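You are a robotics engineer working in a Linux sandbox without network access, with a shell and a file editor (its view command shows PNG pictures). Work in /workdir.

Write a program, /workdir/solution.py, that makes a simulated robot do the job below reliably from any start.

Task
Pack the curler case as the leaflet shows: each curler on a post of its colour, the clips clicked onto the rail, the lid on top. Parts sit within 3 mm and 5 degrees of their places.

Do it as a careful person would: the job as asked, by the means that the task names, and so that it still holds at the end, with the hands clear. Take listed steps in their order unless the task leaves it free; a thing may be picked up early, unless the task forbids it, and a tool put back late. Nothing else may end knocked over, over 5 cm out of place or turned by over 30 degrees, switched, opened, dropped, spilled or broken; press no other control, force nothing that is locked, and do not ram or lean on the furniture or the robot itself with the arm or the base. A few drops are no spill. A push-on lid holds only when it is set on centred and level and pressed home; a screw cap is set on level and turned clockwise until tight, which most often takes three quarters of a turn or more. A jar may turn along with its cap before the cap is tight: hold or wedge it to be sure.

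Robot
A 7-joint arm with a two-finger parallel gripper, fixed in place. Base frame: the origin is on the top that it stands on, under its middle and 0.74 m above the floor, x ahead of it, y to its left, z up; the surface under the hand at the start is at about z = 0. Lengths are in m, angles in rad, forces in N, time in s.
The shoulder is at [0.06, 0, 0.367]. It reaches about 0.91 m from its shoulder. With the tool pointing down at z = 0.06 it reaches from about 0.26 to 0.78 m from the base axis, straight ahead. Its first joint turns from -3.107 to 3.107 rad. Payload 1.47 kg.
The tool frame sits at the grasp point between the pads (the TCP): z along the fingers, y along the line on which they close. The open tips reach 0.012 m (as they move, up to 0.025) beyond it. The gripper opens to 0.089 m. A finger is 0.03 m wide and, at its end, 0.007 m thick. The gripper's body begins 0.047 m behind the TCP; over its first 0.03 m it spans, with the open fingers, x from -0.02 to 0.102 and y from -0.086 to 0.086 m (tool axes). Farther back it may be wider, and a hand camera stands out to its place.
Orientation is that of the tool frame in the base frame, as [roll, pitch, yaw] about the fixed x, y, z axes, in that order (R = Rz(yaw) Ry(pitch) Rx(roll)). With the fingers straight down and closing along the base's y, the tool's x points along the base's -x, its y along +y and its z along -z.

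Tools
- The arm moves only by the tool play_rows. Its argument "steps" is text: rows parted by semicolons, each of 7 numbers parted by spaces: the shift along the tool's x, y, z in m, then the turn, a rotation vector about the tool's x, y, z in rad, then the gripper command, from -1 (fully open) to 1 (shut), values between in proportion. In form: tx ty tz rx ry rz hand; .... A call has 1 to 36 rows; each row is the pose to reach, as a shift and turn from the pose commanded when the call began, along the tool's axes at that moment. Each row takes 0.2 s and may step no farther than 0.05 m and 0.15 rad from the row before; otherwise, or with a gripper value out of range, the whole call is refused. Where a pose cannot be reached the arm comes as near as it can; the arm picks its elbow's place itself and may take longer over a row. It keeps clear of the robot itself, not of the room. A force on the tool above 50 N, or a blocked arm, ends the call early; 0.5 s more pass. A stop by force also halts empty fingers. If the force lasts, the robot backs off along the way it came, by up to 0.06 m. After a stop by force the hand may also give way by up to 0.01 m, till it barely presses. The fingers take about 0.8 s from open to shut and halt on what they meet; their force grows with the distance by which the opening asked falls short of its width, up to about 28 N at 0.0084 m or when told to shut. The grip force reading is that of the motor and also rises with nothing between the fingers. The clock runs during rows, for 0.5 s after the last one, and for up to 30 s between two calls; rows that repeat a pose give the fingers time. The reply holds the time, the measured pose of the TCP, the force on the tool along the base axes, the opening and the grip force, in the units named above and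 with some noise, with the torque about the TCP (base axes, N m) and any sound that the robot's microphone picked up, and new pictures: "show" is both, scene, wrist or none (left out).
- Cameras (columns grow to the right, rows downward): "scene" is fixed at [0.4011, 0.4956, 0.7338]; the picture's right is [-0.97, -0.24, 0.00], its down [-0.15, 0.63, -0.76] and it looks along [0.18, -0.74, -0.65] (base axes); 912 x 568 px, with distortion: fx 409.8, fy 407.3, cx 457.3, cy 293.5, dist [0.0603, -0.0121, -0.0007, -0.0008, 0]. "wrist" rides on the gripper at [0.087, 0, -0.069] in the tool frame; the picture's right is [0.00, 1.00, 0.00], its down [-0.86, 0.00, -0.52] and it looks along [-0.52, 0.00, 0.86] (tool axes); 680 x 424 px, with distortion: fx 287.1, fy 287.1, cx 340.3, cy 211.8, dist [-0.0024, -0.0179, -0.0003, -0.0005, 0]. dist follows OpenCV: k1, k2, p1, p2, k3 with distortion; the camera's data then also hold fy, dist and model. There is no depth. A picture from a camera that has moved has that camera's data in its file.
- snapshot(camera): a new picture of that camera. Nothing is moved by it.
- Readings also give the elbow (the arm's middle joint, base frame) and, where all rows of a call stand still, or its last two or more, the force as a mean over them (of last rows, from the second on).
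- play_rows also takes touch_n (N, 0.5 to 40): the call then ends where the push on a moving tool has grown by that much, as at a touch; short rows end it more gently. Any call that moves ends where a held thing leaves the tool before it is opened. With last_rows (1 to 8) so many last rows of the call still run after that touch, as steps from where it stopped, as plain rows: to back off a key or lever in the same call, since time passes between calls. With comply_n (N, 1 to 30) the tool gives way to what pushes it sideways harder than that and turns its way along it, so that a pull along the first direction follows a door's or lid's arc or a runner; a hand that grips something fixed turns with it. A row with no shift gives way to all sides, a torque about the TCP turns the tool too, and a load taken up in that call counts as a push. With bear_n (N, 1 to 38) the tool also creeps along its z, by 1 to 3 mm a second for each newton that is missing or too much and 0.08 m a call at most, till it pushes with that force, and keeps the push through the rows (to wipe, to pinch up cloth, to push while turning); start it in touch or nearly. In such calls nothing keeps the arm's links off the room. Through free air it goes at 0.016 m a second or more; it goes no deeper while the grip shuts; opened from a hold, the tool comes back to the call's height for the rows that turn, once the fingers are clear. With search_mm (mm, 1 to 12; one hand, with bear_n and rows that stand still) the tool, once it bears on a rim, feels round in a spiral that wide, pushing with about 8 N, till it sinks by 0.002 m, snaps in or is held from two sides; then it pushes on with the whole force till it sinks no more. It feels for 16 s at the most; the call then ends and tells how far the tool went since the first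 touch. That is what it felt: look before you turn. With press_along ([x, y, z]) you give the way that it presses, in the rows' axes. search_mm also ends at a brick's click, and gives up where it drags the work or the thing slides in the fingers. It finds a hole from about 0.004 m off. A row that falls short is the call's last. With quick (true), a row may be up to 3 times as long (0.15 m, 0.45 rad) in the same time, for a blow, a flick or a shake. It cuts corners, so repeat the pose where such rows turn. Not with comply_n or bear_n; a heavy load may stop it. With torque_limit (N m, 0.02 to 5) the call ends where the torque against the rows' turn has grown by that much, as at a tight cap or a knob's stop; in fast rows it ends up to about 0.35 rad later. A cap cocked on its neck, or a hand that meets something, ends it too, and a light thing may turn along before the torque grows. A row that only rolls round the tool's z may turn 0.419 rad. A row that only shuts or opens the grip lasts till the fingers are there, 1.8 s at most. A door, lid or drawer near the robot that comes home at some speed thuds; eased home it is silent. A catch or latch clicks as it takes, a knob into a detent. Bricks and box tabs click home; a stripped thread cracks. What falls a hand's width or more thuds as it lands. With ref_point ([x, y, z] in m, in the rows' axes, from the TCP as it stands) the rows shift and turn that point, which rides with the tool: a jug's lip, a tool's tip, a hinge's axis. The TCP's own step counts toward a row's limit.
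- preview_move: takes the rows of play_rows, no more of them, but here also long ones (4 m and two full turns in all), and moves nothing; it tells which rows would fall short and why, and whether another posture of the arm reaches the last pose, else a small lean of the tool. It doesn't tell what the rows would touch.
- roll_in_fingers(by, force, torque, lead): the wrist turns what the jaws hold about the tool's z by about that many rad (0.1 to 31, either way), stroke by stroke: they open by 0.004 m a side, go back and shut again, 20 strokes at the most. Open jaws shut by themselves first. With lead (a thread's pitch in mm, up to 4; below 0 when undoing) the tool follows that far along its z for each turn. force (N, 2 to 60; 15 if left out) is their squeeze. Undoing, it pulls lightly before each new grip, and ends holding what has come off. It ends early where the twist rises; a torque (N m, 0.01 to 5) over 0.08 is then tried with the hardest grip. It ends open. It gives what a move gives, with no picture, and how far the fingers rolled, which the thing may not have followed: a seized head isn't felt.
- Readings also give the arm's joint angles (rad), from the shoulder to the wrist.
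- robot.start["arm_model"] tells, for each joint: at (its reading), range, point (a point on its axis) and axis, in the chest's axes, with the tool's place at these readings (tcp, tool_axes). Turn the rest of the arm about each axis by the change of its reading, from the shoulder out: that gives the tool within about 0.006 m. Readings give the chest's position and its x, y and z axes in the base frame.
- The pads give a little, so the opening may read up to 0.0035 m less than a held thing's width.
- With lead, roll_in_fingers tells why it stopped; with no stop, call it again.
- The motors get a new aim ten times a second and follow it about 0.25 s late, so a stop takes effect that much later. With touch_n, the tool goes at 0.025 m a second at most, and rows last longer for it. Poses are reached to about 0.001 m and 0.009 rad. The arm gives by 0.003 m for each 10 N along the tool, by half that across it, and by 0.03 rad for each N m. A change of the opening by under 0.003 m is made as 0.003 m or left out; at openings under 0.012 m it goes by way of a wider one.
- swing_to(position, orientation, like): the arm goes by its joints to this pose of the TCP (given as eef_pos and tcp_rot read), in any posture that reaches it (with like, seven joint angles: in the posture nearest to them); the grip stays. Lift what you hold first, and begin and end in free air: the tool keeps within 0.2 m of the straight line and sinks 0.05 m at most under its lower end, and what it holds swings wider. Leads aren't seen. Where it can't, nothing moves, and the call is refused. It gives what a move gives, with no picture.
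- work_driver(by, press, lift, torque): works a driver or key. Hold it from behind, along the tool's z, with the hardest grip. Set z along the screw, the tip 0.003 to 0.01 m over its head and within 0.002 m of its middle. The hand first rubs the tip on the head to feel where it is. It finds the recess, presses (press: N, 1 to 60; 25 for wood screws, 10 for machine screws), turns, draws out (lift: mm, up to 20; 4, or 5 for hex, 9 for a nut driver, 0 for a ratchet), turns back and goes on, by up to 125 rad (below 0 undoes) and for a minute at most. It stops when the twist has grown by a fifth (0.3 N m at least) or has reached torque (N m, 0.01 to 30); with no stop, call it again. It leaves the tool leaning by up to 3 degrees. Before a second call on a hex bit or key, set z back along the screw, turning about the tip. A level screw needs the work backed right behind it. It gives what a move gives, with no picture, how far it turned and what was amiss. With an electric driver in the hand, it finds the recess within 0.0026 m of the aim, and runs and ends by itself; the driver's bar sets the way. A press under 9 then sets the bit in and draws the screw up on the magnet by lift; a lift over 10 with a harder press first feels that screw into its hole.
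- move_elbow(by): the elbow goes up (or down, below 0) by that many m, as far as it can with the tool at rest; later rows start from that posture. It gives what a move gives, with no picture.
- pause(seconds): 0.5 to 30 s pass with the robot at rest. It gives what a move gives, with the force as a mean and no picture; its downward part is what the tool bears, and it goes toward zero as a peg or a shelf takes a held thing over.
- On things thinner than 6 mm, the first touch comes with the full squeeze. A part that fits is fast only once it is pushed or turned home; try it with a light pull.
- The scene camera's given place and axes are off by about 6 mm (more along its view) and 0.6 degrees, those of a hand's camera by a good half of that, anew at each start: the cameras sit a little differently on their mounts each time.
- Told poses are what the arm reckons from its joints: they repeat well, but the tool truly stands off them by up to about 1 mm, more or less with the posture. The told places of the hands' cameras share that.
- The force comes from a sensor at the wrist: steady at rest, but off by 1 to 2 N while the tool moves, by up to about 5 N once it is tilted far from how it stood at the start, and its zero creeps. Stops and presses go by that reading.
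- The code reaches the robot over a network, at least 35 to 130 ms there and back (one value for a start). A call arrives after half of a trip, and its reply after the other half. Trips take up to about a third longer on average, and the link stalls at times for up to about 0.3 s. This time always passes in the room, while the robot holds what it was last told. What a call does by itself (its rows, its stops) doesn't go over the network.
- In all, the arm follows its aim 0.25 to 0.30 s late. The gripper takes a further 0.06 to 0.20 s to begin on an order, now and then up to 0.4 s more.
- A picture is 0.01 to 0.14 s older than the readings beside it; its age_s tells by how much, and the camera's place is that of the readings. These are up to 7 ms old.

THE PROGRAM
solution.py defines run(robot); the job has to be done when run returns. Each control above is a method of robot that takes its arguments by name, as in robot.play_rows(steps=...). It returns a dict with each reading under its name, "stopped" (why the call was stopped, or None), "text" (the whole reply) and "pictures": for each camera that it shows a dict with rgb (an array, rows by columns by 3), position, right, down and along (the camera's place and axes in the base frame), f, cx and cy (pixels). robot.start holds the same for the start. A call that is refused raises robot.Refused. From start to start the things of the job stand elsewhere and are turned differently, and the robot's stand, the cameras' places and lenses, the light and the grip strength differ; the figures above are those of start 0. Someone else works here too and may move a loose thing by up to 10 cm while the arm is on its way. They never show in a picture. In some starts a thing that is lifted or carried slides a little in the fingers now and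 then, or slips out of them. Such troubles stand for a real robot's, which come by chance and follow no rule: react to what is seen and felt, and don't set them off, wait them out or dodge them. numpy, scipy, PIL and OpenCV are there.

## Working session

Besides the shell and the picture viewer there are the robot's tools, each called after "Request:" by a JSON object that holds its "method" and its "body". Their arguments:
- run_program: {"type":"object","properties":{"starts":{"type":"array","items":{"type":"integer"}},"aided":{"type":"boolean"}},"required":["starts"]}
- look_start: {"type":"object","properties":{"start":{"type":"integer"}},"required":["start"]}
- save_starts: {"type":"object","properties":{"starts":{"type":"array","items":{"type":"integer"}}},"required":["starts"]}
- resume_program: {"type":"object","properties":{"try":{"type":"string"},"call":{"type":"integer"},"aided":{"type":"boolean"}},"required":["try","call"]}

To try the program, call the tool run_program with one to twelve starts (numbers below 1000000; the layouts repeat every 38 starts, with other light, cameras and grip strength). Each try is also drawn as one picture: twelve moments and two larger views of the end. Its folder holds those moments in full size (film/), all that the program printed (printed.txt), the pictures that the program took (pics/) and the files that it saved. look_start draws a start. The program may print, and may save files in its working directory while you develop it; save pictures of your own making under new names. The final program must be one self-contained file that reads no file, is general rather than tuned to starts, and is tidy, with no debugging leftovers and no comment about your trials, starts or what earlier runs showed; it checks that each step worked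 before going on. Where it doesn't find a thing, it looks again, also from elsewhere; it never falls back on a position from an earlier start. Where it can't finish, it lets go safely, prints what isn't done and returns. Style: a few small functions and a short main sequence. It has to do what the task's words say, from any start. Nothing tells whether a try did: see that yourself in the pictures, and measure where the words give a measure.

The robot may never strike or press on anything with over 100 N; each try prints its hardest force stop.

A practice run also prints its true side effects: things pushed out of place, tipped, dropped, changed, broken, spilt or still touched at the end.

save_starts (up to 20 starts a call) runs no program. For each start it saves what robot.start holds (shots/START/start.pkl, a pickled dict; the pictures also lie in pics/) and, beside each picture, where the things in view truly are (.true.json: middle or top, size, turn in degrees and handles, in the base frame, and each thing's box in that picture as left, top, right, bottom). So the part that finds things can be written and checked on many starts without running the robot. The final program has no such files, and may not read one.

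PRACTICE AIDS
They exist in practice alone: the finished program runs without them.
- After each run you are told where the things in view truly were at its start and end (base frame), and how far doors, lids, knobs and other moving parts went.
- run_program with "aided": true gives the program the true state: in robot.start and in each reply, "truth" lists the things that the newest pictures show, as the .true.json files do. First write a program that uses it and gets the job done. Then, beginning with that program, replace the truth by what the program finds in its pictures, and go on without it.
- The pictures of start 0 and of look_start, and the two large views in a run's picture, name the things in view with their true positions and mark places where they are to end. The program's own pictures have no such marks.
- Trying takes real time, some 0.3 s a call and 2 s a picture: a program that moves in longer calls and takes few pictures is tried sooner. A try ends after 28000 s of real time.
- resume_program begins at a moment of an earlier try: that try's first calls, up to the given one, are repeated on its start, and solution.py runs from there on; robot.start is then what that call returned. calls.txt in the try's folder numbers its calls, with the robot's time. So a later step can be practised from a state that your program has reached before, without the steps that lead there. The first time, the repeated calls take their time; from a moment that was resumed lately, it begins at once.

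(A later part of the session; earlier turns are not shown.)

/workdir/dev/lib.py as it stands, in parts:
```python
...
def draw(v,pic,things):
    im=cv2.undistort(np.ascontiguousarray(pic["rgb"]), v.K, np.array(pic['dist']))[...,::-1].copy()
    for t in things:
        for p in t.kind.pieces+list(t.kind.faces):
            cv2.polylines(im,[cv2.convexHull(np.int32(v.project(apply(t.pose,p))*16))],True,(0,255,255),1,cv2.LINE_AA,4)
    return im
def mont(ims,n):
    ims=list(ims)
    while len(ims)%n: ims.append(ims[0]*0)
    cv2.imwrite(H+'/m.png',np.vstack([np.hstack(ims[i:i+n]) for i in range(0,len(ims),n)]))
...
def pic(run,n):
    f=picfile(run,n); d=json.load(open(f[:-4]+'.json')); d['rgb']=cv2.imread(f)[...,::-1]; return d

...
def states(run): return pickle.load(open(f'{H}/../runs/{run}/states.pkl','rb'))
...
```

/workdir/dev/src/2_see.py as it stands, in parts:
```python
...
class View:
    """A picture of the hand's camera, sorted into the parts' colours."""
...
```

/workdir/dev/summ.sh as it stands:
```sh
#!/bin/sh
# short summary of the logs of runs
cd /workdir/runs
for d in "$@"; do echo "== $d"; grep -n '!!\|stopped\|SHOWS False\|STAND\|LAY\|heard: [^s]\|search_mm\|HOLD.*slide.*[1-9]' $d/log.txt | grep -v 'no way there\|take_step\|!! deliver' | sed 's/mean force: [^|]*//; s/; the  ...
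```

Request:
{"method": "run_program", "body": {"starts": [15,16,17,18], "aided": true}}

```text
start 15: the program ran to its end; ended at 1319 s after 656 calls; force stops 0; side effects: curler small1 on the floor; picture: runs/013_start15/film.png
truly, at the start (base frame, m): large purple curler middle [0.339, 0.114, 0.045], turned 135.0 degrees; large purple curler middle [0.384, -0.033, 0.045], turned 135.0 degrees; large purple curler middle [0.285, -0.036, 0.045], turned 135.0 degrees; medium teal curler middle [0.435, 0.018, 0.045], turned 135.0 degrees; medium teal curler middle [0.288, 0.063, 0.045], turned 135.0 degrees; medium teal curler middle [0.333, -0.084, 0.045], turned 135.0 degrees; small orange curler middle [0.387, 0.066, 0.045], turned 135.0 degrees; small orange curler middle [0.336, 0.015, 0.045], turned 135.0 degrees; small orange curler middle [0.237, 0.012, 0.045], turned 135.0 degrees; curler case lid middle [0.614, -0.373, 0.06], turned 135.0 degrees; pink curler clip middle [0.778, -0.311, 0.031], turned 135.0 degrees; pink curler clip middle [0.737, -0.27, 0.031], turned 135.0 degrees; pink curler clip middle [0.696, -0.229, 0.031], turned 135.0 degrees; pink curler clip middle [0.655, -0.188, 0.031], turned 135.0 degrees; curler case middle [0.474, -0.17, 0.051], turned 135.0 degrees
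truly, at the end (base frame, m): large purple curler middle [0.452, -0.216, 0.079], turned 99.0 degrees; large purple curler middle [0.488, -0.251, 0.079], turned -179.0 degrees; large purple curler middle [0.417, -0.18, 0.079], turned 83.0 degrees; medium teal curler middle [0.523, -0.216, 0.079], turned -96.0 degrees; medium teal curler middle [0.452, -0.145, 0.079], turned 139.0 degrees; medium teal curler middle [0.488, -0.18, 0.079], turned 4.0 degrees; small orange curler middle [0.555, -0.183, 0.079], turned -161.0 degrees; small orange curler middle [0.52, -0.148, 0.079], turned 174.0 degrees; curler case lid middle [0.614, -0.373, 0.06], turned 135.0 degrees; pink curler clip middle [0.778, -0.311, 0.031], turned 135.0 degrees; pink curler clip middle [0.737, -0.27, 0.031], turned 135.0 degrees; pink curler clip middle [0.696, -0.229, 0.031], turned 135.0 degrees; pink curler clip middle [0.655, -0.188, 0.031], turned 135.0 degrees; curler case middle [0.474, -0.169, 0.051], turned 135.0 degrees; roller case work board middle [0.474, -0.169, 0.009], turned 135.0 degrees
Looking again: stopped in row 5: the held thing left the tool; the commanded pose is now the measured one
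Looking again: injected drop
Looking again: stopped in row 8: the held thing left the tool; the commanded pose is now the measured one
Looking again: the orange curler is no longer where it was
Looking again: injected drop
Looking again: no orange curler is to be seen
Looking again: no orange curler is to be seen
Looking again: no orange curler is to be seen
Looking again: no orange curler is to be seen
Looking again: no orange curler is to be seen
Not packed: orange curler, clip, clip, clip, clip, lid

start 16: the program ran to its end; ended at 1432 s after 702 calls; force stops 0; side effects: none; picture: runs/013_start16/film.png
truly, at the start (base frame, m): large purple curler middle [0.339, 0.114, 0.045], turned 135.0 degrees; large purple curler middle [0.384, -0.033, 0.045], turned 135.0 degrees; large purple curler middle [0.285, -0.036, 0.045], turned 135.0 degrees; medium teal curler middle [0.435, 0.018, 0.045], turned 135.0 degrees; medium teal curler middle [0.288, 0.063, 0.045], turned 135.0 degrees; medium teal curler middle [0.333, -0.084, 0.045], turned 135.0 degrees; small orange curler middle [0.387, 0.066, 0.045], turned 135.0 degrees; small orange curler middle [0.336, 0.015, 0.045], turned 135.0 degrees; small orange curler middle [0.237, 0.012, 0.045], turned 135.0 degrees; curler case lid middle [0.614, -0.373, 0.06], turned 135.0 degrees; pink curler clip middle [0.778, -0.311, 0.031], turned 135.0 degrees; pink curler clip middle [0.737, -0.27, 0.031], turned 135.0 degrees; pink curler clip middle [0.696, -0.229, 0.031], turned 135.0 degrees; pink curler clip middle [0.655, -0.188, 0.031], turned 135.0 degrees
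truly, at the end (base frame, m): large purple curler middle [0.452, -0.216, 0.079], turned 100.0 degrees; large purple curler middle [0.486, -0.252, 0.079], turned 44.0 degrees; large purple curler middle [0.416, -0.18, 0.079], turned 109.0 degrees; medium teal curler middle [0.513, -0.031, 0.045], turned 175.0 degrees; medium teal curler middle [0.452, -0.145, 0.079], turned 143.0 degrees; medium teal curler middle [0.487, -0.181, 0.079], turned 11.0 degrees; small orange curler middle [0.555, -0.184, 0.079], turned 7.0 degrees; small orange curler middle [0.666, -0.22, 0.045], turned 109.0 degrees; small orange curler middle [0.484, -0.113, 0.079], turned 106.0 degrees; curler case lid middle [0.614, -0.373, 0.06], turned 135.0 degrees; pink curler clip middle [0.778, -0.311, 0.031], turned 135.0 degrees; pink curler clip middle [0.737, -0.27, 0.031], turned 135.0 degrees; pink curler clip middle [0.383, -0.151, 0.074], turned 135.0 degrees; pink curler clip middle [0.53, -0.177, 0.065], turned 165.0 degrees; curler case middle [0.473, -0.17, 0.051], turned 135.0 degrees; roller case work board middle [0.474, -0.17, 0.009], turned 135.0 degrees
Looking again: injected drop
Looking again: injected drop
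Looking again: something pink has turned up near the orange curler
Looking again: injected drop
Looking again: something pink has turned up near the teal curler
Looking again: the clip is no longer where it was
Looking again: the clip is no longer where it was
Looking again: the clip is no longer where it was
Looking again: the clip is no longer where it was
Not packed: teal curler, orange curler, clip, clip, clip, lid

start 17: the program ran to its end; ended at 1078 s after 535 calls; force stops 0; side effects: none; picture: runs/013_start17/film.png
truly, at the start (base frame, m): large purple curler middle [0.339, 0.114, 0.045], turned 135.0 degrees; large purple curler middle [0.384, -0.033, 0.045], turned 135.0 degrees; large purple curler middle [0.285, -0.036, 0.045], turned 135.0 degrees; medium teal curler middle [0.435, 0.018, 0.045], turned 135.0 degrees; medium teal curler middle [0.288, 0.063, 0.045], turned 135.0 degrees; medium teal curler middle [0.333, -0.084, 0.045], turned 135.0 degrees; small orange curler middle [0.387, 0.066, 0.045], turned 135.0 degrees; small orange curler middle [0.336, 0.015, 0.045], turned 135.0 degrees; small orange curler middle [0.237, 0.012, 0.045], turned 135.0 degrees; curler case lid middle [0.614, -0.373, 0.06], turned 135.0 degrees; pink curler clip middle [0.778, -0.311, 0.031], turned 135.0 degrees; pink curler clip middle [0.737, -0.27, 0.031], turned 135.0 degrees; pink curler clip middle [0.696, -0.229, 0.031], turned 135.0 degrees; pink curler clip middle [0.655, -0.188, 0.031], turned 135.0 degrees; roller case leaflet middle [0.215, -0.367, 0.133], turned 127.0 degrees; curler case middle [0.474, -0.17, 0.051], turned 135.0 degrees
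truly, at the end (base frame, m): large purple curler middle [0.452, -0.217, 0.079], turned 93.0 degrees; large purple curler middle [0.487, -0.251, 0.079], turned 42.0 degrees; large purple curler middle [0.379, -0.057, 0.033], turned 68.0 degrees; medium teal curler middle [0.523, -0.216, 0.079], turned 7.0 degrees; medium teal curler middle [0.453, -0.145, 0.079], turned -175.0 degrees; medium teal curler middle [0.487, -0.181, 0.079], turned -171.0 degrees; small orange curler middle [0.555, -0.184, 0.079], turned -32.0 degrees; small orange curler middle [0.52, -0.148, 0.079], turned 179.0 degrees; small orange curler middle [0.486, -0.113, 0.079], turned -178.0 degrees; curler case lid middle [0.614, -0.373, 0.06], turned 135.0 degrees; pink curler clip middle [0.778, -0.311, 0.031], turned 135.0 degrees; pink curler clip middle [0.737, -0.27, 0.031], turned 135.0 degrees; pink curler clip middle [0.424, -0.143, 0.065], turned 79.0 degrees; pink curler clip middle [0.655, -0.188, 0.031], turned 135.0 degrees; curler case middle [0.474, -0.17, 0.051], turned 135.0 degrees; roller case work board middle [0.474, -0.17, 0.009], turned 135.0 degrees
Looking again: injected drop
Looking again: injected drop
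Looking again: the clip is no longer where it was
Looking again: the clip is no longer where it was
Looking again: the clip is no longer where it was
Looking again: the clip is no longer where it was
Looking again: the clip is no longer where it was
Looking again: the clip is no longer where it was
Not packed: purple curler, clip, clip, clip, clip, lid

start 18: the program ran to its end; ended at 1279 s after 620 calls; force stops 0; side effects: curler small2 on the floor; picture: runs/013_start18/film.png
truly, at the start (base frame, m): large purple curler middle [0.339, 0.114, 0.045], turned 135.0 degrees; large purple curler middle [0.384, -0.033, 0.045], turned 135.0 degrees; large purple curler middle [0.285, -0.036, 0.045], turned 135.0 degrees; medium teal curler middle [0.435, 0.018, 0.045], turned 135.0 degrees; medium teal curler middle [0.288, 0.063, 0.045], turned 135.0 degrees; medium teal curler middle [0.333, -0.084, 0.045], turned 135.0 degrees; small orange curler middle [0.387, 0.066, 0.045], turned 135.0 degrees; small orange curler middle [0.336, 0.015, 0.045], turned 135.0 degrees; small orange curler middle [0.237, 0.012, 0.045], turned 135.0 degrees; curler case lid middle [0.614, -0.373, 0.06], turned 135.0 degrees; pink curler clip middle [0.778, -0.311, 0.031], turned 135.0 degrees; pink curler clip middle [0.737, -0.27, 0.031], turned 135.0 degrees; pink curler clip middle [0.696, -0.229, 0.031], turned 135.0 degrees; pink curler clip middle [0.655, -0.188, 0.031], turned 135.0 degrees; curler case middle [0.474, -0.17, 0.051], turned 135.0 degrees; roller case work board middle [0.474, -0.17, 0.009], turned 135.0 degrees
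truly, at the end (base frame, m): large purple curler middle [0.452, -0.216, 0.079], turned 118.0 degrees; large purple curler middle [0.487, -0.251, 0.079], turned 35.0 degrees; large purple curler middle [0.416, -0.181, 0.079], turned 103.0 degrees; medium teal curler middle [0.522, -0.216, 0.079], turned 79.0 degrees; medium teal curler middle [0.451, -0.146, 0.079], turned 153.0 degrees; medium teal curler middle [0.487, -0.18, 0.079], turned -169.0 degrees; small orange curler middle [0.555, -0.183, 0.079], turned 177.0 degrees; small orange curler middle [1.357, 0.359, -0.728], turned -60.0 degrees; small orange curler middle [0.519, -0.148, 0.079], turned 177.0 degrees; curler case lid middle [0.614, -0.373, 0.06], turned 135.0 degrees; pink curler clip middle [0.344, 0.03, 0.031], turned 157.0 degrees; pink curler clip middle [0.431, -0.104, 0.074], turned -45.0 degrees; pink curler clip middle [0.407, -0.128, 0.074], turned 135.0 degrees; pink curler clip middle [0.383, -0.152, 0.074], turned 135.0 degrees; curler case middle [0.473, -0.169, 0.051], turned 135.0 degrees; roller case work board middle [0.474, -0.17, 0.009], turned 135.0 degrees
Looking again: injected drop
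Looking again: injected drop
Looking again: something pink has turned up near the orange curler
Looking again: something pink has turned up near the clip
Looking again: injected drop
Not packed: orange curler, clip, lid
```

```bash
cd /workdir/dev; ./summ.sh 013_start15 013_start18 | cut -c1-190
```

```text
== 013_start15
138:    c102 t216 r10  [386.5 -33.  135.4] F [0.1, -0.2, 0.1] gap 0.0168 stopped in row 5: the held thing left the tool
321:!! INJECTED drop of teal curler at 0.94 of the way
409:    c273 t563 r22  [461.1   2.9 188.7] F [-0.7, -0.2, 0.1] gap 0.0 heard: thud | stopped in row 8: the held thing left the tool
518:     [433.  -7.  45.] hd -105 p 15 r 0 -> [430.   8.  45.] hd 113 p 15 r 0 LAY
556:     [368. 208. 117.] hd 167 p -21 r 3 -> [513. -31.  73.] hd 45 p 0 r 0 STAND
561:!! recheck Trouble: the orange curler is no longer where it was
562:!! pick_up Trouble: the orange curler is no longer where it was
615:     [421.  31.  44.] hd 113 p -30 r 0 -> [ 626. -124.   54.] hd -90 p 60 r 0 STAND
629:    c422 t903 r15  [ 625.9 -124.3  168.8] F [0.5, -0.4, -0.4] gap 0.0328 heard: thud
630:    c423 t904 r1  [ 625.9 -124.6  169. ] F [0.5, -0.6, -0.1] gap 0.0 | heard: thud
631:!! INJECTED drop of orange curler at 0.40 of the way
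695:!! choose_move Trouble: no orange curler is to be seen
761:!! choose_move Trouble: no orange curler is to be seen
827:!! choose_move Trouble: no orange curler is to be seen
893:!! choose_move Trouble: no orange curler is to be seen
959:!! choose_move Trouble: no orange curler is to be seen
== 013_start18
169:!! INJECTED drop of purple curler at 0.67 of the way
226:     [ 487. -149.  116.] hd -50 p -29 r 2 -> [ 629. -129.   86.] hd -105 p 45 r 0 STAND
586:!! INJECTED drop of clip at 0.32 of the way
621:     [ 485. -112.  107.] hd -45 p 0 r 0 -> [ 693. -246.   73.] hd -165 p 0 r 0 STAND
657:     [ 520. -147.  107.] hd -90 p 0 r 0 -> [ 650. -204.   73.] hd -60 p 0 r 0 STAND
662:!! recheck Trouble: something pink has turned up near the orange curler
663:!! pick_up Trouble: something pink has turned up near the orange curler
702:     [ 519. -147.  108.] hd 85 p 2 r -1 -> [ 650. -204.   73.] hd -45 p 0 r 0 STAND
740:     [ 510. -117.   99.] hd 8 p -1 r 0 -> [512. -31.  64.] hd 45 p 0 r 0 STAND
747:!! recheck Trouble: something pink has turned up near the clip
748:!! pick_up Trouble: something pink has turned up near the clip
789:     [ 503. -121.  101.] hd -173 p -16 r 2 -> [352.  26.  65.] hd -22 p -16 r 0 STAND
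867:    c614 t1277 r1  [ 484.8 -113.2  188.7] F [0.2, -0.4, 0.3] gap 0.0 | heard: thud, thud, thud, thud
868:!! INJECTED drop of orange curler at 0.91 of the way
```

```bash
cd /workdir/dev; ./summ.sh 013_start16 013_start17 | cut -c1-190
```

```text
== 013_start16
351:    c259 t521 r11  [473.4 -91.8 185.6] F [-0.5, -0.2, 0.7] gap 0.0327 heard: thud
353:!! INJECTED drop of orange curler at 0.67 of the way
395:     [446.  -0.  44.] hd 62 p -30 r 0 -> [ 626. -124.   63.] hd -90 p 60 r 0 STAND
409:    c296 t603 r10  [ 626.  -124.4  178.7] F [-0.2, -0.4, 0.5] gap 0.0333 | heard: thud
411:!! INJECTED drop of orange curler at 0.30 of the way
454:     [ 672. -160.   41.] hd 73 p -0 r 0 -> [513. -31.  41.] hd 45 p -0 r 0 LAY
495:     [518. -37.  44.] hd -46 p -30 r 0 -> [ 626. -125.   53.] hd -90 p 60 r 0 STAND
544:!! recheck Trouble: something pink has turned up near the orange curler
545:!! pick_up Trouble: something pink has turned up near the orange curler
659:!! INJECTED drop of clip at 0.56 of the way
704:     [ 520. -148.  107.] hd 90 p 0 r 0 -> [ 664. -219.   73.] hd -150 p 0 r 0 STAND
743:     [ 523. -216.  107.] hd 45 p 0 r 0 -> [513. -31.  73.] hd 45 p 0 r 0 STAND
750:!! recheck Trouble: something pink has turned up near the teal curler
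751:!! pick_up Trouble: something pink has turned up near the teal curler
797:     [ 522. -216.  107.] hd -130 p -0 r 2 -> [513. -31.  73.] hd -135 p 0 r 0 STAND
834:     [ 538. -179.   98.] hd -14 p -18 r -1 -> [334.   7.  65.] hd -45 p -16 r 0 STAND
840:!! recheck Trouble: the clip is no longer where it was
841:!! pick_up Trouble: the clip is no longer where it was
894:     [ 541. -180.   98.] hd -14 p -27 r -1 -> [341.  12.  64.] hd -0 p -28 r 0 STAND
898:!! recheck Trouble: the clip is no longer where it was
899:!! pick_up Trouble: the clip is no longer where it was
950:     [ 542. -180.   84.] hd -15 p -15 r -1 -> [340.   7.  50.] hd -23 p -15 r 0 STAND
954:!! recheck Trouble: the clip is no longer where it was
955:!! pick_up Trouble: the clip is no longer where it was
1000:     [ 538. -179.   99.] hd -16 p -17 r 1 -> [335.   9.  65.] hd -23 p -16 r 0 STAND
1004:!! recheck Trouble: the clip is no longer where it was
1005:!! pick_up Trouble: the clip is no longer where it was
== 013_start17
358:!! INJECTED drop of clip at 0.82 of the way
407:     [ 417. -181.  107.] hd -90 p 0 r 0 -> [513. -33.  73.] hd 45 p 0 r 0 STAND
420:    c302 t608 r14  [490.5 -83.5 188.4] F [1.3, 0.1, 0.2] gap 0.0448 heard: thud
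422:!! INJECTED drop of purple curler at 0.55 of the way
474:     [ 425. -146.  101.] hd -16 p -9 r -4 -> [427.  23.  64.] hd 45 p -8 r 0 STAND
478:!! recheck Trouble: the clip is no longer where it was
479:!! pick_up Trouble: the clip is no longer where it was
532:     [ 430. -146.   99.] hd -15 p -18 r -2 -> [342.  79.  63.] hd 45 p -16 r 0 STAND
536:!! recheck Trouble: the clip is no longer where it was
537:!! pick_up Trouble: the clip is no longer where it was
590:     [ 430. -146.   99.] hd -16 p -19 r -1 -> [340.  80.  63.] hd 67 p -16 r 0 STAND
594:!! recheck Trouble: the clip is no longer where it was
595:!! pick_up Trouble: the clip is no longer where it was
648:     [ 427. -145.  101.] hd -15 p -11 r -1 -> [428.  19.  64.] hd -23 p -8 r 0 STAND
652:!! recheck Trouble: the clip is no longer where it was
653:!! pick_up Trouble: the clip is no longer where it was
704:     [ 429. -145.  100.] hd -14 p -17 r -1 -> [342.  69.  63.] hd -45 p -16 r 0 STAND
708:!! recheck Trouble: the clip is no longer where it was
709:!! pick_up Trouble: the clip is no longer where it was
760:     [ 429. -146.   99.] hd -14 p -16 r -2 -> [343.  72.  63.] hd -23 p -16 r 0 STAND
764:!! recheck Trouble: the clip is no longer where it was
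765:!! pick_up Trouble: the clip is no longer where it was
```

```bash
cd /workdir/dev; cat show.py crop.py; sed -n '425,480p' ../runs/013_start17/log.txt | grep -v '^    c' | cut -c1-170
```

```text
from lib import *
n=int(sys.argv[1]); ims=[]
for a in sys.argv[2:]:
    if '_' in a: run=a
    else: ims.append(cv2.imread(picfile(run,int(a))))
mont(ims,n)
from lib import *
# crop.py cols zoom half run x y z n1 n2 ... [run x y z n...]
cols,zoom,half=int(sys.argv[1]),float(sys.argv[2]),int(sys.argv[3]); a=sys.argv[4:]; ims=[]
while a:
    if '_' in a[0]: run=a[0]; P=np.array(a[1:4],float)/1000; a=a[4:]; mount=pickle.load(open(f'../runs/{run}/states.pkl','rb'))[0][0][1]['mount']; continue
    n=int(a.pop(0)); p=pic(run,n); v=View(p,mount); im=draw(v,p,[]); c=v.project(P)
    im=cv2.resize(cv2.getRectSubPix(im,(2*half,2*half),tuple(map(float,c))),None,fx=zoom,fy=zoom,interpolation=cv2.INTER_CUBIC)
    cv2.putText(im,str(n),(3,14),0,.5,(0,255,255)); ims.append(im)
mont(ims,cols)
  look 81
  look 82
  look 83
!! call Trouble: the robot refused a move: it found no way there; nothing moved
  look 84
  look 85
  look 86
SCAN 5s views [81, 82, 83, 84, 85, 86] missing [0, 0, 0, 0, 0] 
      purple [377.9 -57.1  31.1] tilt 90.0 yaw -38.3  ERR [-1.1 -0.1 -1.9] true tilt 84 yaw 68.0
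      lid    [ 620.  -381.2   60.6] tilt 0.0 yaw 135.0  ERR [ 6.  -8.2  0.6] true tilt 0 yaw 135.0
      clip   [ 778.1 -312.6   31.6] tilt 0.0 yaw 134.3  ERR [ 0.1 -1.6  0.6] true tilt 0 yaw 135.0
      clip   [ 421.8 -142.8   67.8] tilt 5.8 yaw -109.4  ERR [-2.2  0.2  2.8] true tilt 0 yaw 79.0
      clip   [ 737.1 -270.7   31.6] tilt 0.0 yaw 133.9  ERR [ 0.1 -0.7  0.6] true tilt 0 yaw 135.0
      clip   [ 654.7 -189.4   31.6] tilt 0.0 yaw 134.0  ERR [-0.3 -1.4  0.6] true tilt 0 yaw 135.0
  look 87
  look 88
  look 89
  look 90
  look 91
  look 92
SCAN 2s views [81, 82, 83, 84, 85, 86, 87, 88, 89, 90, 91, 92] missing [0, 0, 0, 0, 0] 
      clip   [ 777.7 -312.5   31.6] tilt 0.0 yaw -43.9  ERR [-0.3 -1.5  0.6] true tilt 0 yaw 135.0
      clip   [ 421.6 -142.5   68.8] tilt 3.8 yaw -106.7  ERR [-2.4  0.5  3.8] true tilt 0 yaw 79.0
      clip   [ 736.6 -270.8   31.6] tilt 0.0 yaw 133.9  ERR [-0.4 -0.8  0.6] true tilt 0 yaw 135.0
      clip   [ 654.9 -188.8   31.6] tilt 0.0 yaw 133.9  ERR [-0.1 -0.8  0.6] true tilt 0 yaw 135.0
      purple [377.4 -57.6  31.1] tilt 90.0 yaw -38.9  ERR [-1.6 -0.6 -1.9] true tilt 84 yaw 68.0
      lid    [ 613.1 -374.1   60.6] tilt 0.0 yaw 135.2  ERR [-0.9 -1.1  0.6] true tilt 0 yaw 135.0
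MOVE 1s #8 cost 3.63 w 22 clip   [ 421.6 -142.5   68.8] tilt 3.8 yaw -106.7  ERR [-2.4  0.5  3.8] true tilt 0 yaw 79.0 
     [ 425. -146.  101.] hd -16 p -9 r -4 -> [427.  23.  64.] hd 45 p -8 r 0 STAND
  look 93
!! recheck Trouble: the clip is no longer where it was
!! pick_up Trouble: the clip is no longer where it was
```

View /workdir/runs/013_start17/film.png

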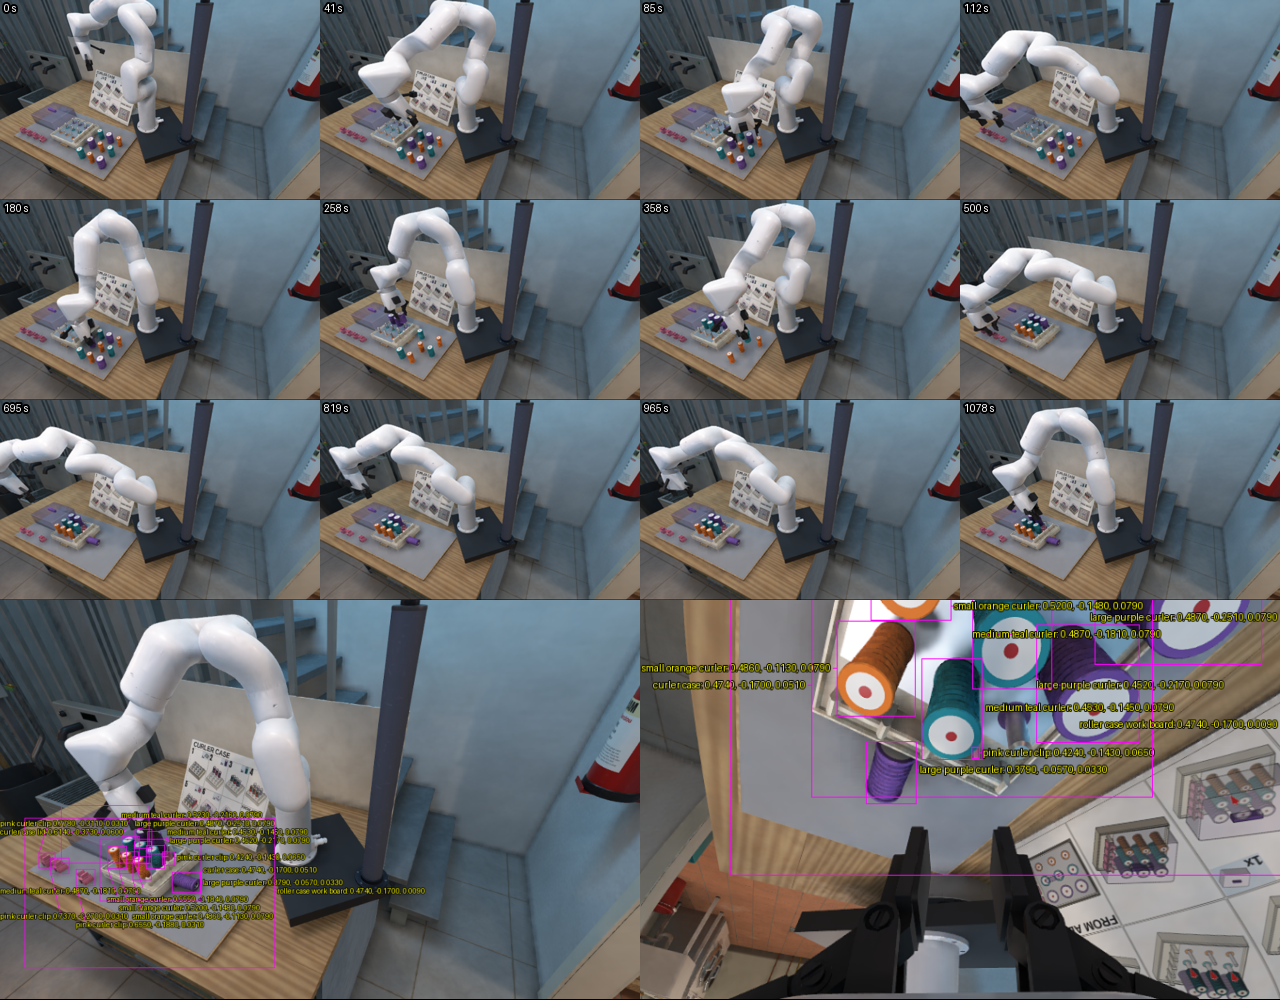

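View /workdir/runs/013_start15/film.png

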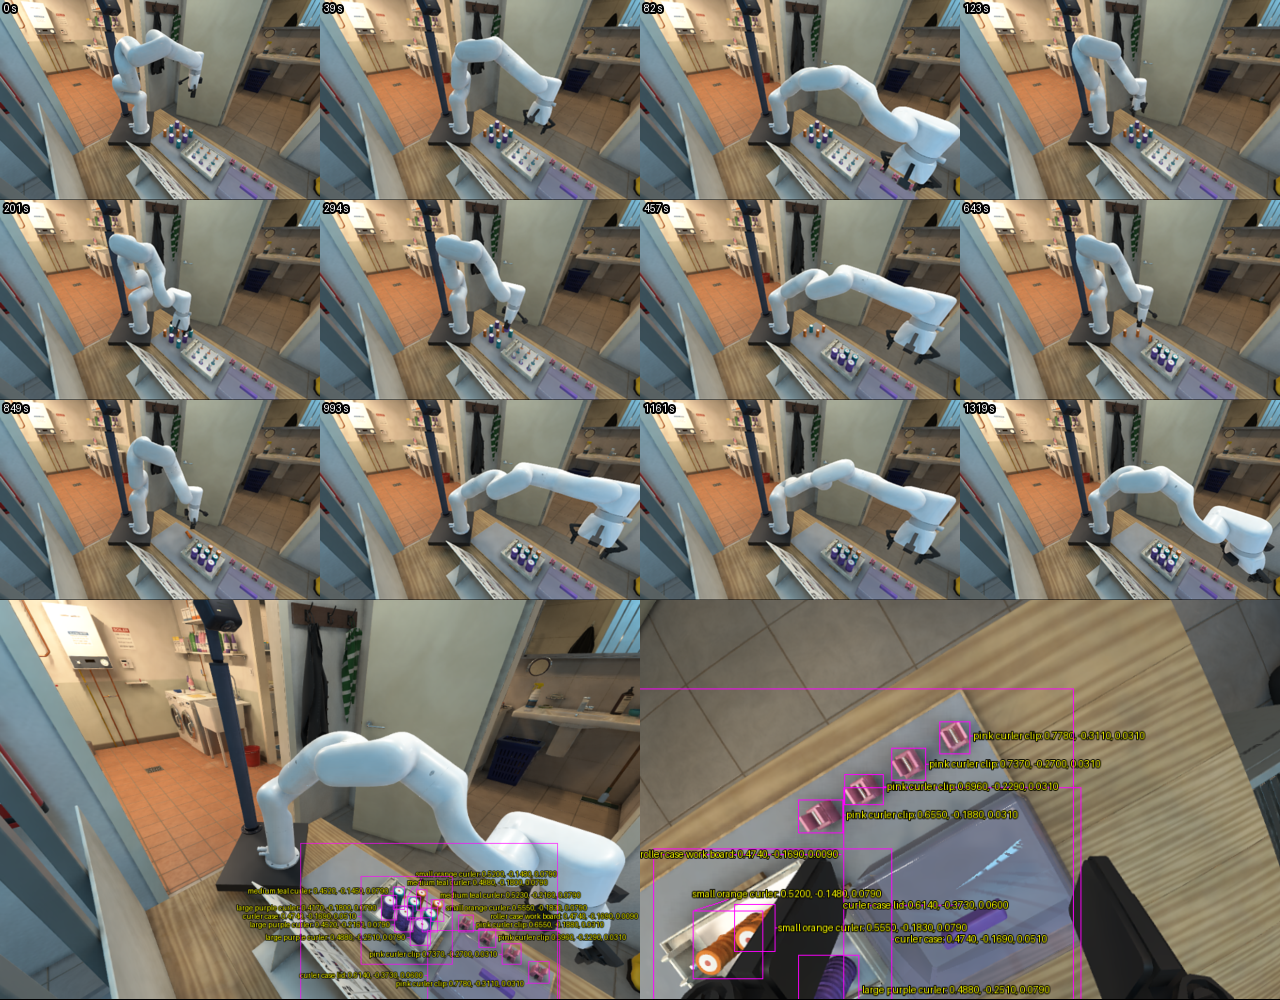

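```bash
cd /workdir/dev; sed -n '400,632p' ../runs/013_start15/log.txt | grep -v '^    c\|  look\|clip \|lid  ' | cut -c1-150
```

```text
  RECHECK orange [386.9  66.2  45.5] tilt 0.0 yaw 78.3  ERR [-0.1  0.2  0.5] true tilt 0 yaw 135.0 shift 0.8
  RECHECK orange [386.9  65.9  45.5] tilt 0.0 yaw 78.3  ERR [-0.1 -0.1  0.5] true tilt 0 yaw 135.0 shift 1.0
!! deliver Trouble: stopped in row 8: the held thing left the tool; the commanded pose is now the measured one
!! take_step Trouble: stopped in row 8: the held thing left the tool; the commanded pose is now the measured one
!! call Trouble: the robot refused a move: it found no way there; nothing moved
SCAN 4s views [80, 81, 82, 83, 84, 85] missing [0, 0, 0, 0, 0] 
      orange [236.   12.9  45.5] tilt 0.0 yaw 164.6  ERR [-1.   0.9  0.5] true tilt 0 yaw 135.0
      orange [428.9 -21.8  24.5] tilt 90.0 yaw -103.8  ERR [-0.1  1.2  0.5] true tilt 90 yaw 165.0
      orange [335.6  15.7  45.5] tilt 0.0 yaw 130.1  ERR [-0.4  0.7  0.5] true tilt 0 yaw 135.0
SCAN 5s views [80, 81, 82, 83, 84, 85, 86, 87, 88, 89, 90, 91] missing [0, 0, 0, 0, 0] 
      orange [236.5  12.7  45.5] tilt 0.0 yaw 94.9  ERR [-0.5  0.7  0.5] true tilt 0 yaw 135.0
      orange [336.1  15.5  45.5] tilt 0.0 yaw 116.7  ERR [0.1 0.5 0.5] true tilt 0 yaw 135.0
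      orange [429.2 -22.3  24.5] tilt 90.0 yaw -104.8  ERR [0.2 0.7 0.5] true tilt 90 yaw 165.0
MOVE 0s #6 cost 0.69 w 25 orange [336.1  15.5  45.5] tilt 0.0 yaw 116.7  ERR [0.1 0.5 0.5] true tilt 0 yaw 135.0 
     [339.  15.  73.] hd -3 p -6 r 0 -> [ 557. -181.  107.] hd 60 p -6 r 0 pack
  RECHECK orange [335.9  15.   45.5] tilt 0.0 yaw 116.7  ERR [-0.1  0.   0.5] true tilt 0 yaw 135.0 shift 0.6
  RECHECK orange [335.9  15.   45.5] tilt 0.0 yaw 116.7  ERR [-0.1  0.   0.5] true tilt 0 yaw 135.0 shift 0.6
  HOLD orange [ 556.5 -183.4  161.1] tilt 0.1 yaw 60.1  ERR [-0.5 -0.4  0.1] true tilt 1 yaw -161.0 slide [-0.  0. -0.  0. -0. -0.]
  SEAT off [-0.3 -0.3 -0.3  1.6  3.  -1.3]
  SHOWS True orange [ 556.1 -183.    79.5] tilt 0.0 yaw 60.1  ERR [ 1.1 -0.   0.5] true tilt 0 yaw -161.0 seen [-0.5 -0.3  0. ] q 0.56/0.00
MOVE 0s #7 cost 1.66 w 25 orange [236.5  12.7  45.5] tilt 0.0 yaw 94.9  ERR [-0.5  0.7  0.5] true tilt 0 yaw 135.0 
     [244.  13.  72.] hd 5 p -18 r 0 -> [ 526. -142.  106.] hd 45 p -18 r 0 pack
  RECHECK orange [236.8  12.7  45.5] tilt 0.0 yaw 94.9  ERR [-0.2  0.7  0.5] true tilt 0 yaw 135.0 shift 0.3
  RECHECK orange [236.3  12.2  45.5] tilt 0.0 yaw 94.9  ERR [-0.7  0.2  0.5] true tilt 0 yaw 135.0 shift 0.6
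  HOLD orange [ 520.  -148.4  162.6] tilt 0.2 yaw 44.9  ERR [ 0.  -0.4  0.6] true tilt 1 yaw 175.0 slide [-0. -0. -0. -0.  0. -0.]
  SEAT off [-0.8 -0.8 -0.  -8.2 -1.  -0.7]
  SHOWS True orange [ 520.7 -147.7   79.5] tilt 0.0 yaw 45.1  ERR [0.7 0.3 0.5] true tilt 0 yaw 174.0 seen [-0.5  0.   0. ] q 0.63/0.00
MOVE 14s #8 cost 6.29 w 25 orange [429.2 -22.3  24.5] tilt 90.0 yaw -104.8  ERR [0.2 0.7 0.5] true tilt 90 yaw 165.0 
     [433.  -7.  45.] hd -105 p 15 r 0 -> [430.   8.  45.] hd 113 p 15 r 0 LAY
  RECHECK orange [428.9 -22.3  24.5] tilt 90.0 yaw -104.3  ERR [-0.1  0.7  0.5] true tilt 90 yaw 165.0 shift 0.2
  RECHECK orange [428.7 -21.8  24.5] tilt 90.0 yaw -105.3  ERR [-0.3  1.2  0.5] true tilt 90 yaw 165.0 shift 0.7
  HOLD orange [424.4  22.4 140.6] tilt 90.0 yaw 112.4  ERR [ 0.4 -1.6 -0.4] true tilt 85 yaw 9.0 slide [ 0. -0.  0. -0.  0. -0.]
SCAN 2s views [103, 104, 105] missing [0, 0, 0, 0, 0] 
      orange [377.5 206.6  90.9] tilt 21.3 yaw 2.4  ERR [-46.5 183.6  66.9] true tilt 90 yaw 22.0
MOVE 7s #8 cost 0.81 w 25 orange [377.5 206.6  90.9] tilt 21.3 yaw 2.4  ERR [-46.5 183.6  66.9] true tilt 90 yaw 22.0 
     [368. 208. 117.] hd 167 p -21 r 3 -> [513. -31.  73.] hd 45 p 0 r 0 STAND
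!! recheck Trouble: the orange curler is no longer where it was
!! pick_up Trouble: the orange curler is no longer where it was
!! take_step Trouble: the orange curler is no longer where it was
!! call Trouble: the robot refused a move: it found no way there; nothing moved
SCAN 3s views [107, 108, 109, 110, 111, 112] missing [0, 0, 0, 0, 0] 
      orange [423.9  23.8  24.5] tilt 90.0 yaw 112.7  ERR [-0.1  0.8  0.5] true tilt 90 yaw 22.0
SCAN 5s views [107, 108, 109, 110, 111, 112, 113, 114, 115, 116, 117, 118] missing [0, 0, 0, 0, 0] 
      orange [423.9  23.8  24.5] tilt 90.0 yaw 112.7  ERR [-0.1  0.8  0.5] true tilt 90 yaw 22.0
MOVE 1s #8 cost 2.49 w 25 orange [423.9  23.8  24.5] tilt 90.0 yaw 112.7  ERR [-0.1  0.8  0.5] true tilt 90 yaw 22.0 
     [421.  31.  44.] hd 113 p -30 r 0 -> [ 626. -124.   54.] hd -90 p 60 r 0 STAND
  RECHECK orange [423.9  23.3  24.5] tilt 90.0 yaw 112.2  ERR [-0.1  0.3  0.5] true tilt 90 yaw 22.0 shift 0.5
  RECHECK orange [424.4  23.   24.5] tilt 90.0 yaw 112.2  ERR [0.4 0.  0.5] true tilt 90 yaw 22.0 shift 0.9
!! INJECTED drop of orange curler at 0.40 of the way
```

```bash
cd /workdir/dev; cat > masks.py <<'EOF'
from lib import *
run,col=sys.argv[1:3]; ims=[]
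mount=states(run)[0][0][1]['mount']
for n in sys.argv[3:]:
    p=pic(run,int(n)); v=View(p,mount); im=draw(v,p,[]); m=im.copy(); m[v.masks[col]]=(0,255,0); ims+=[im,m]
mont(ims,2)
EOF
python masks.py 013_start15 orange 103 104 105
```

```text
(no output)
```

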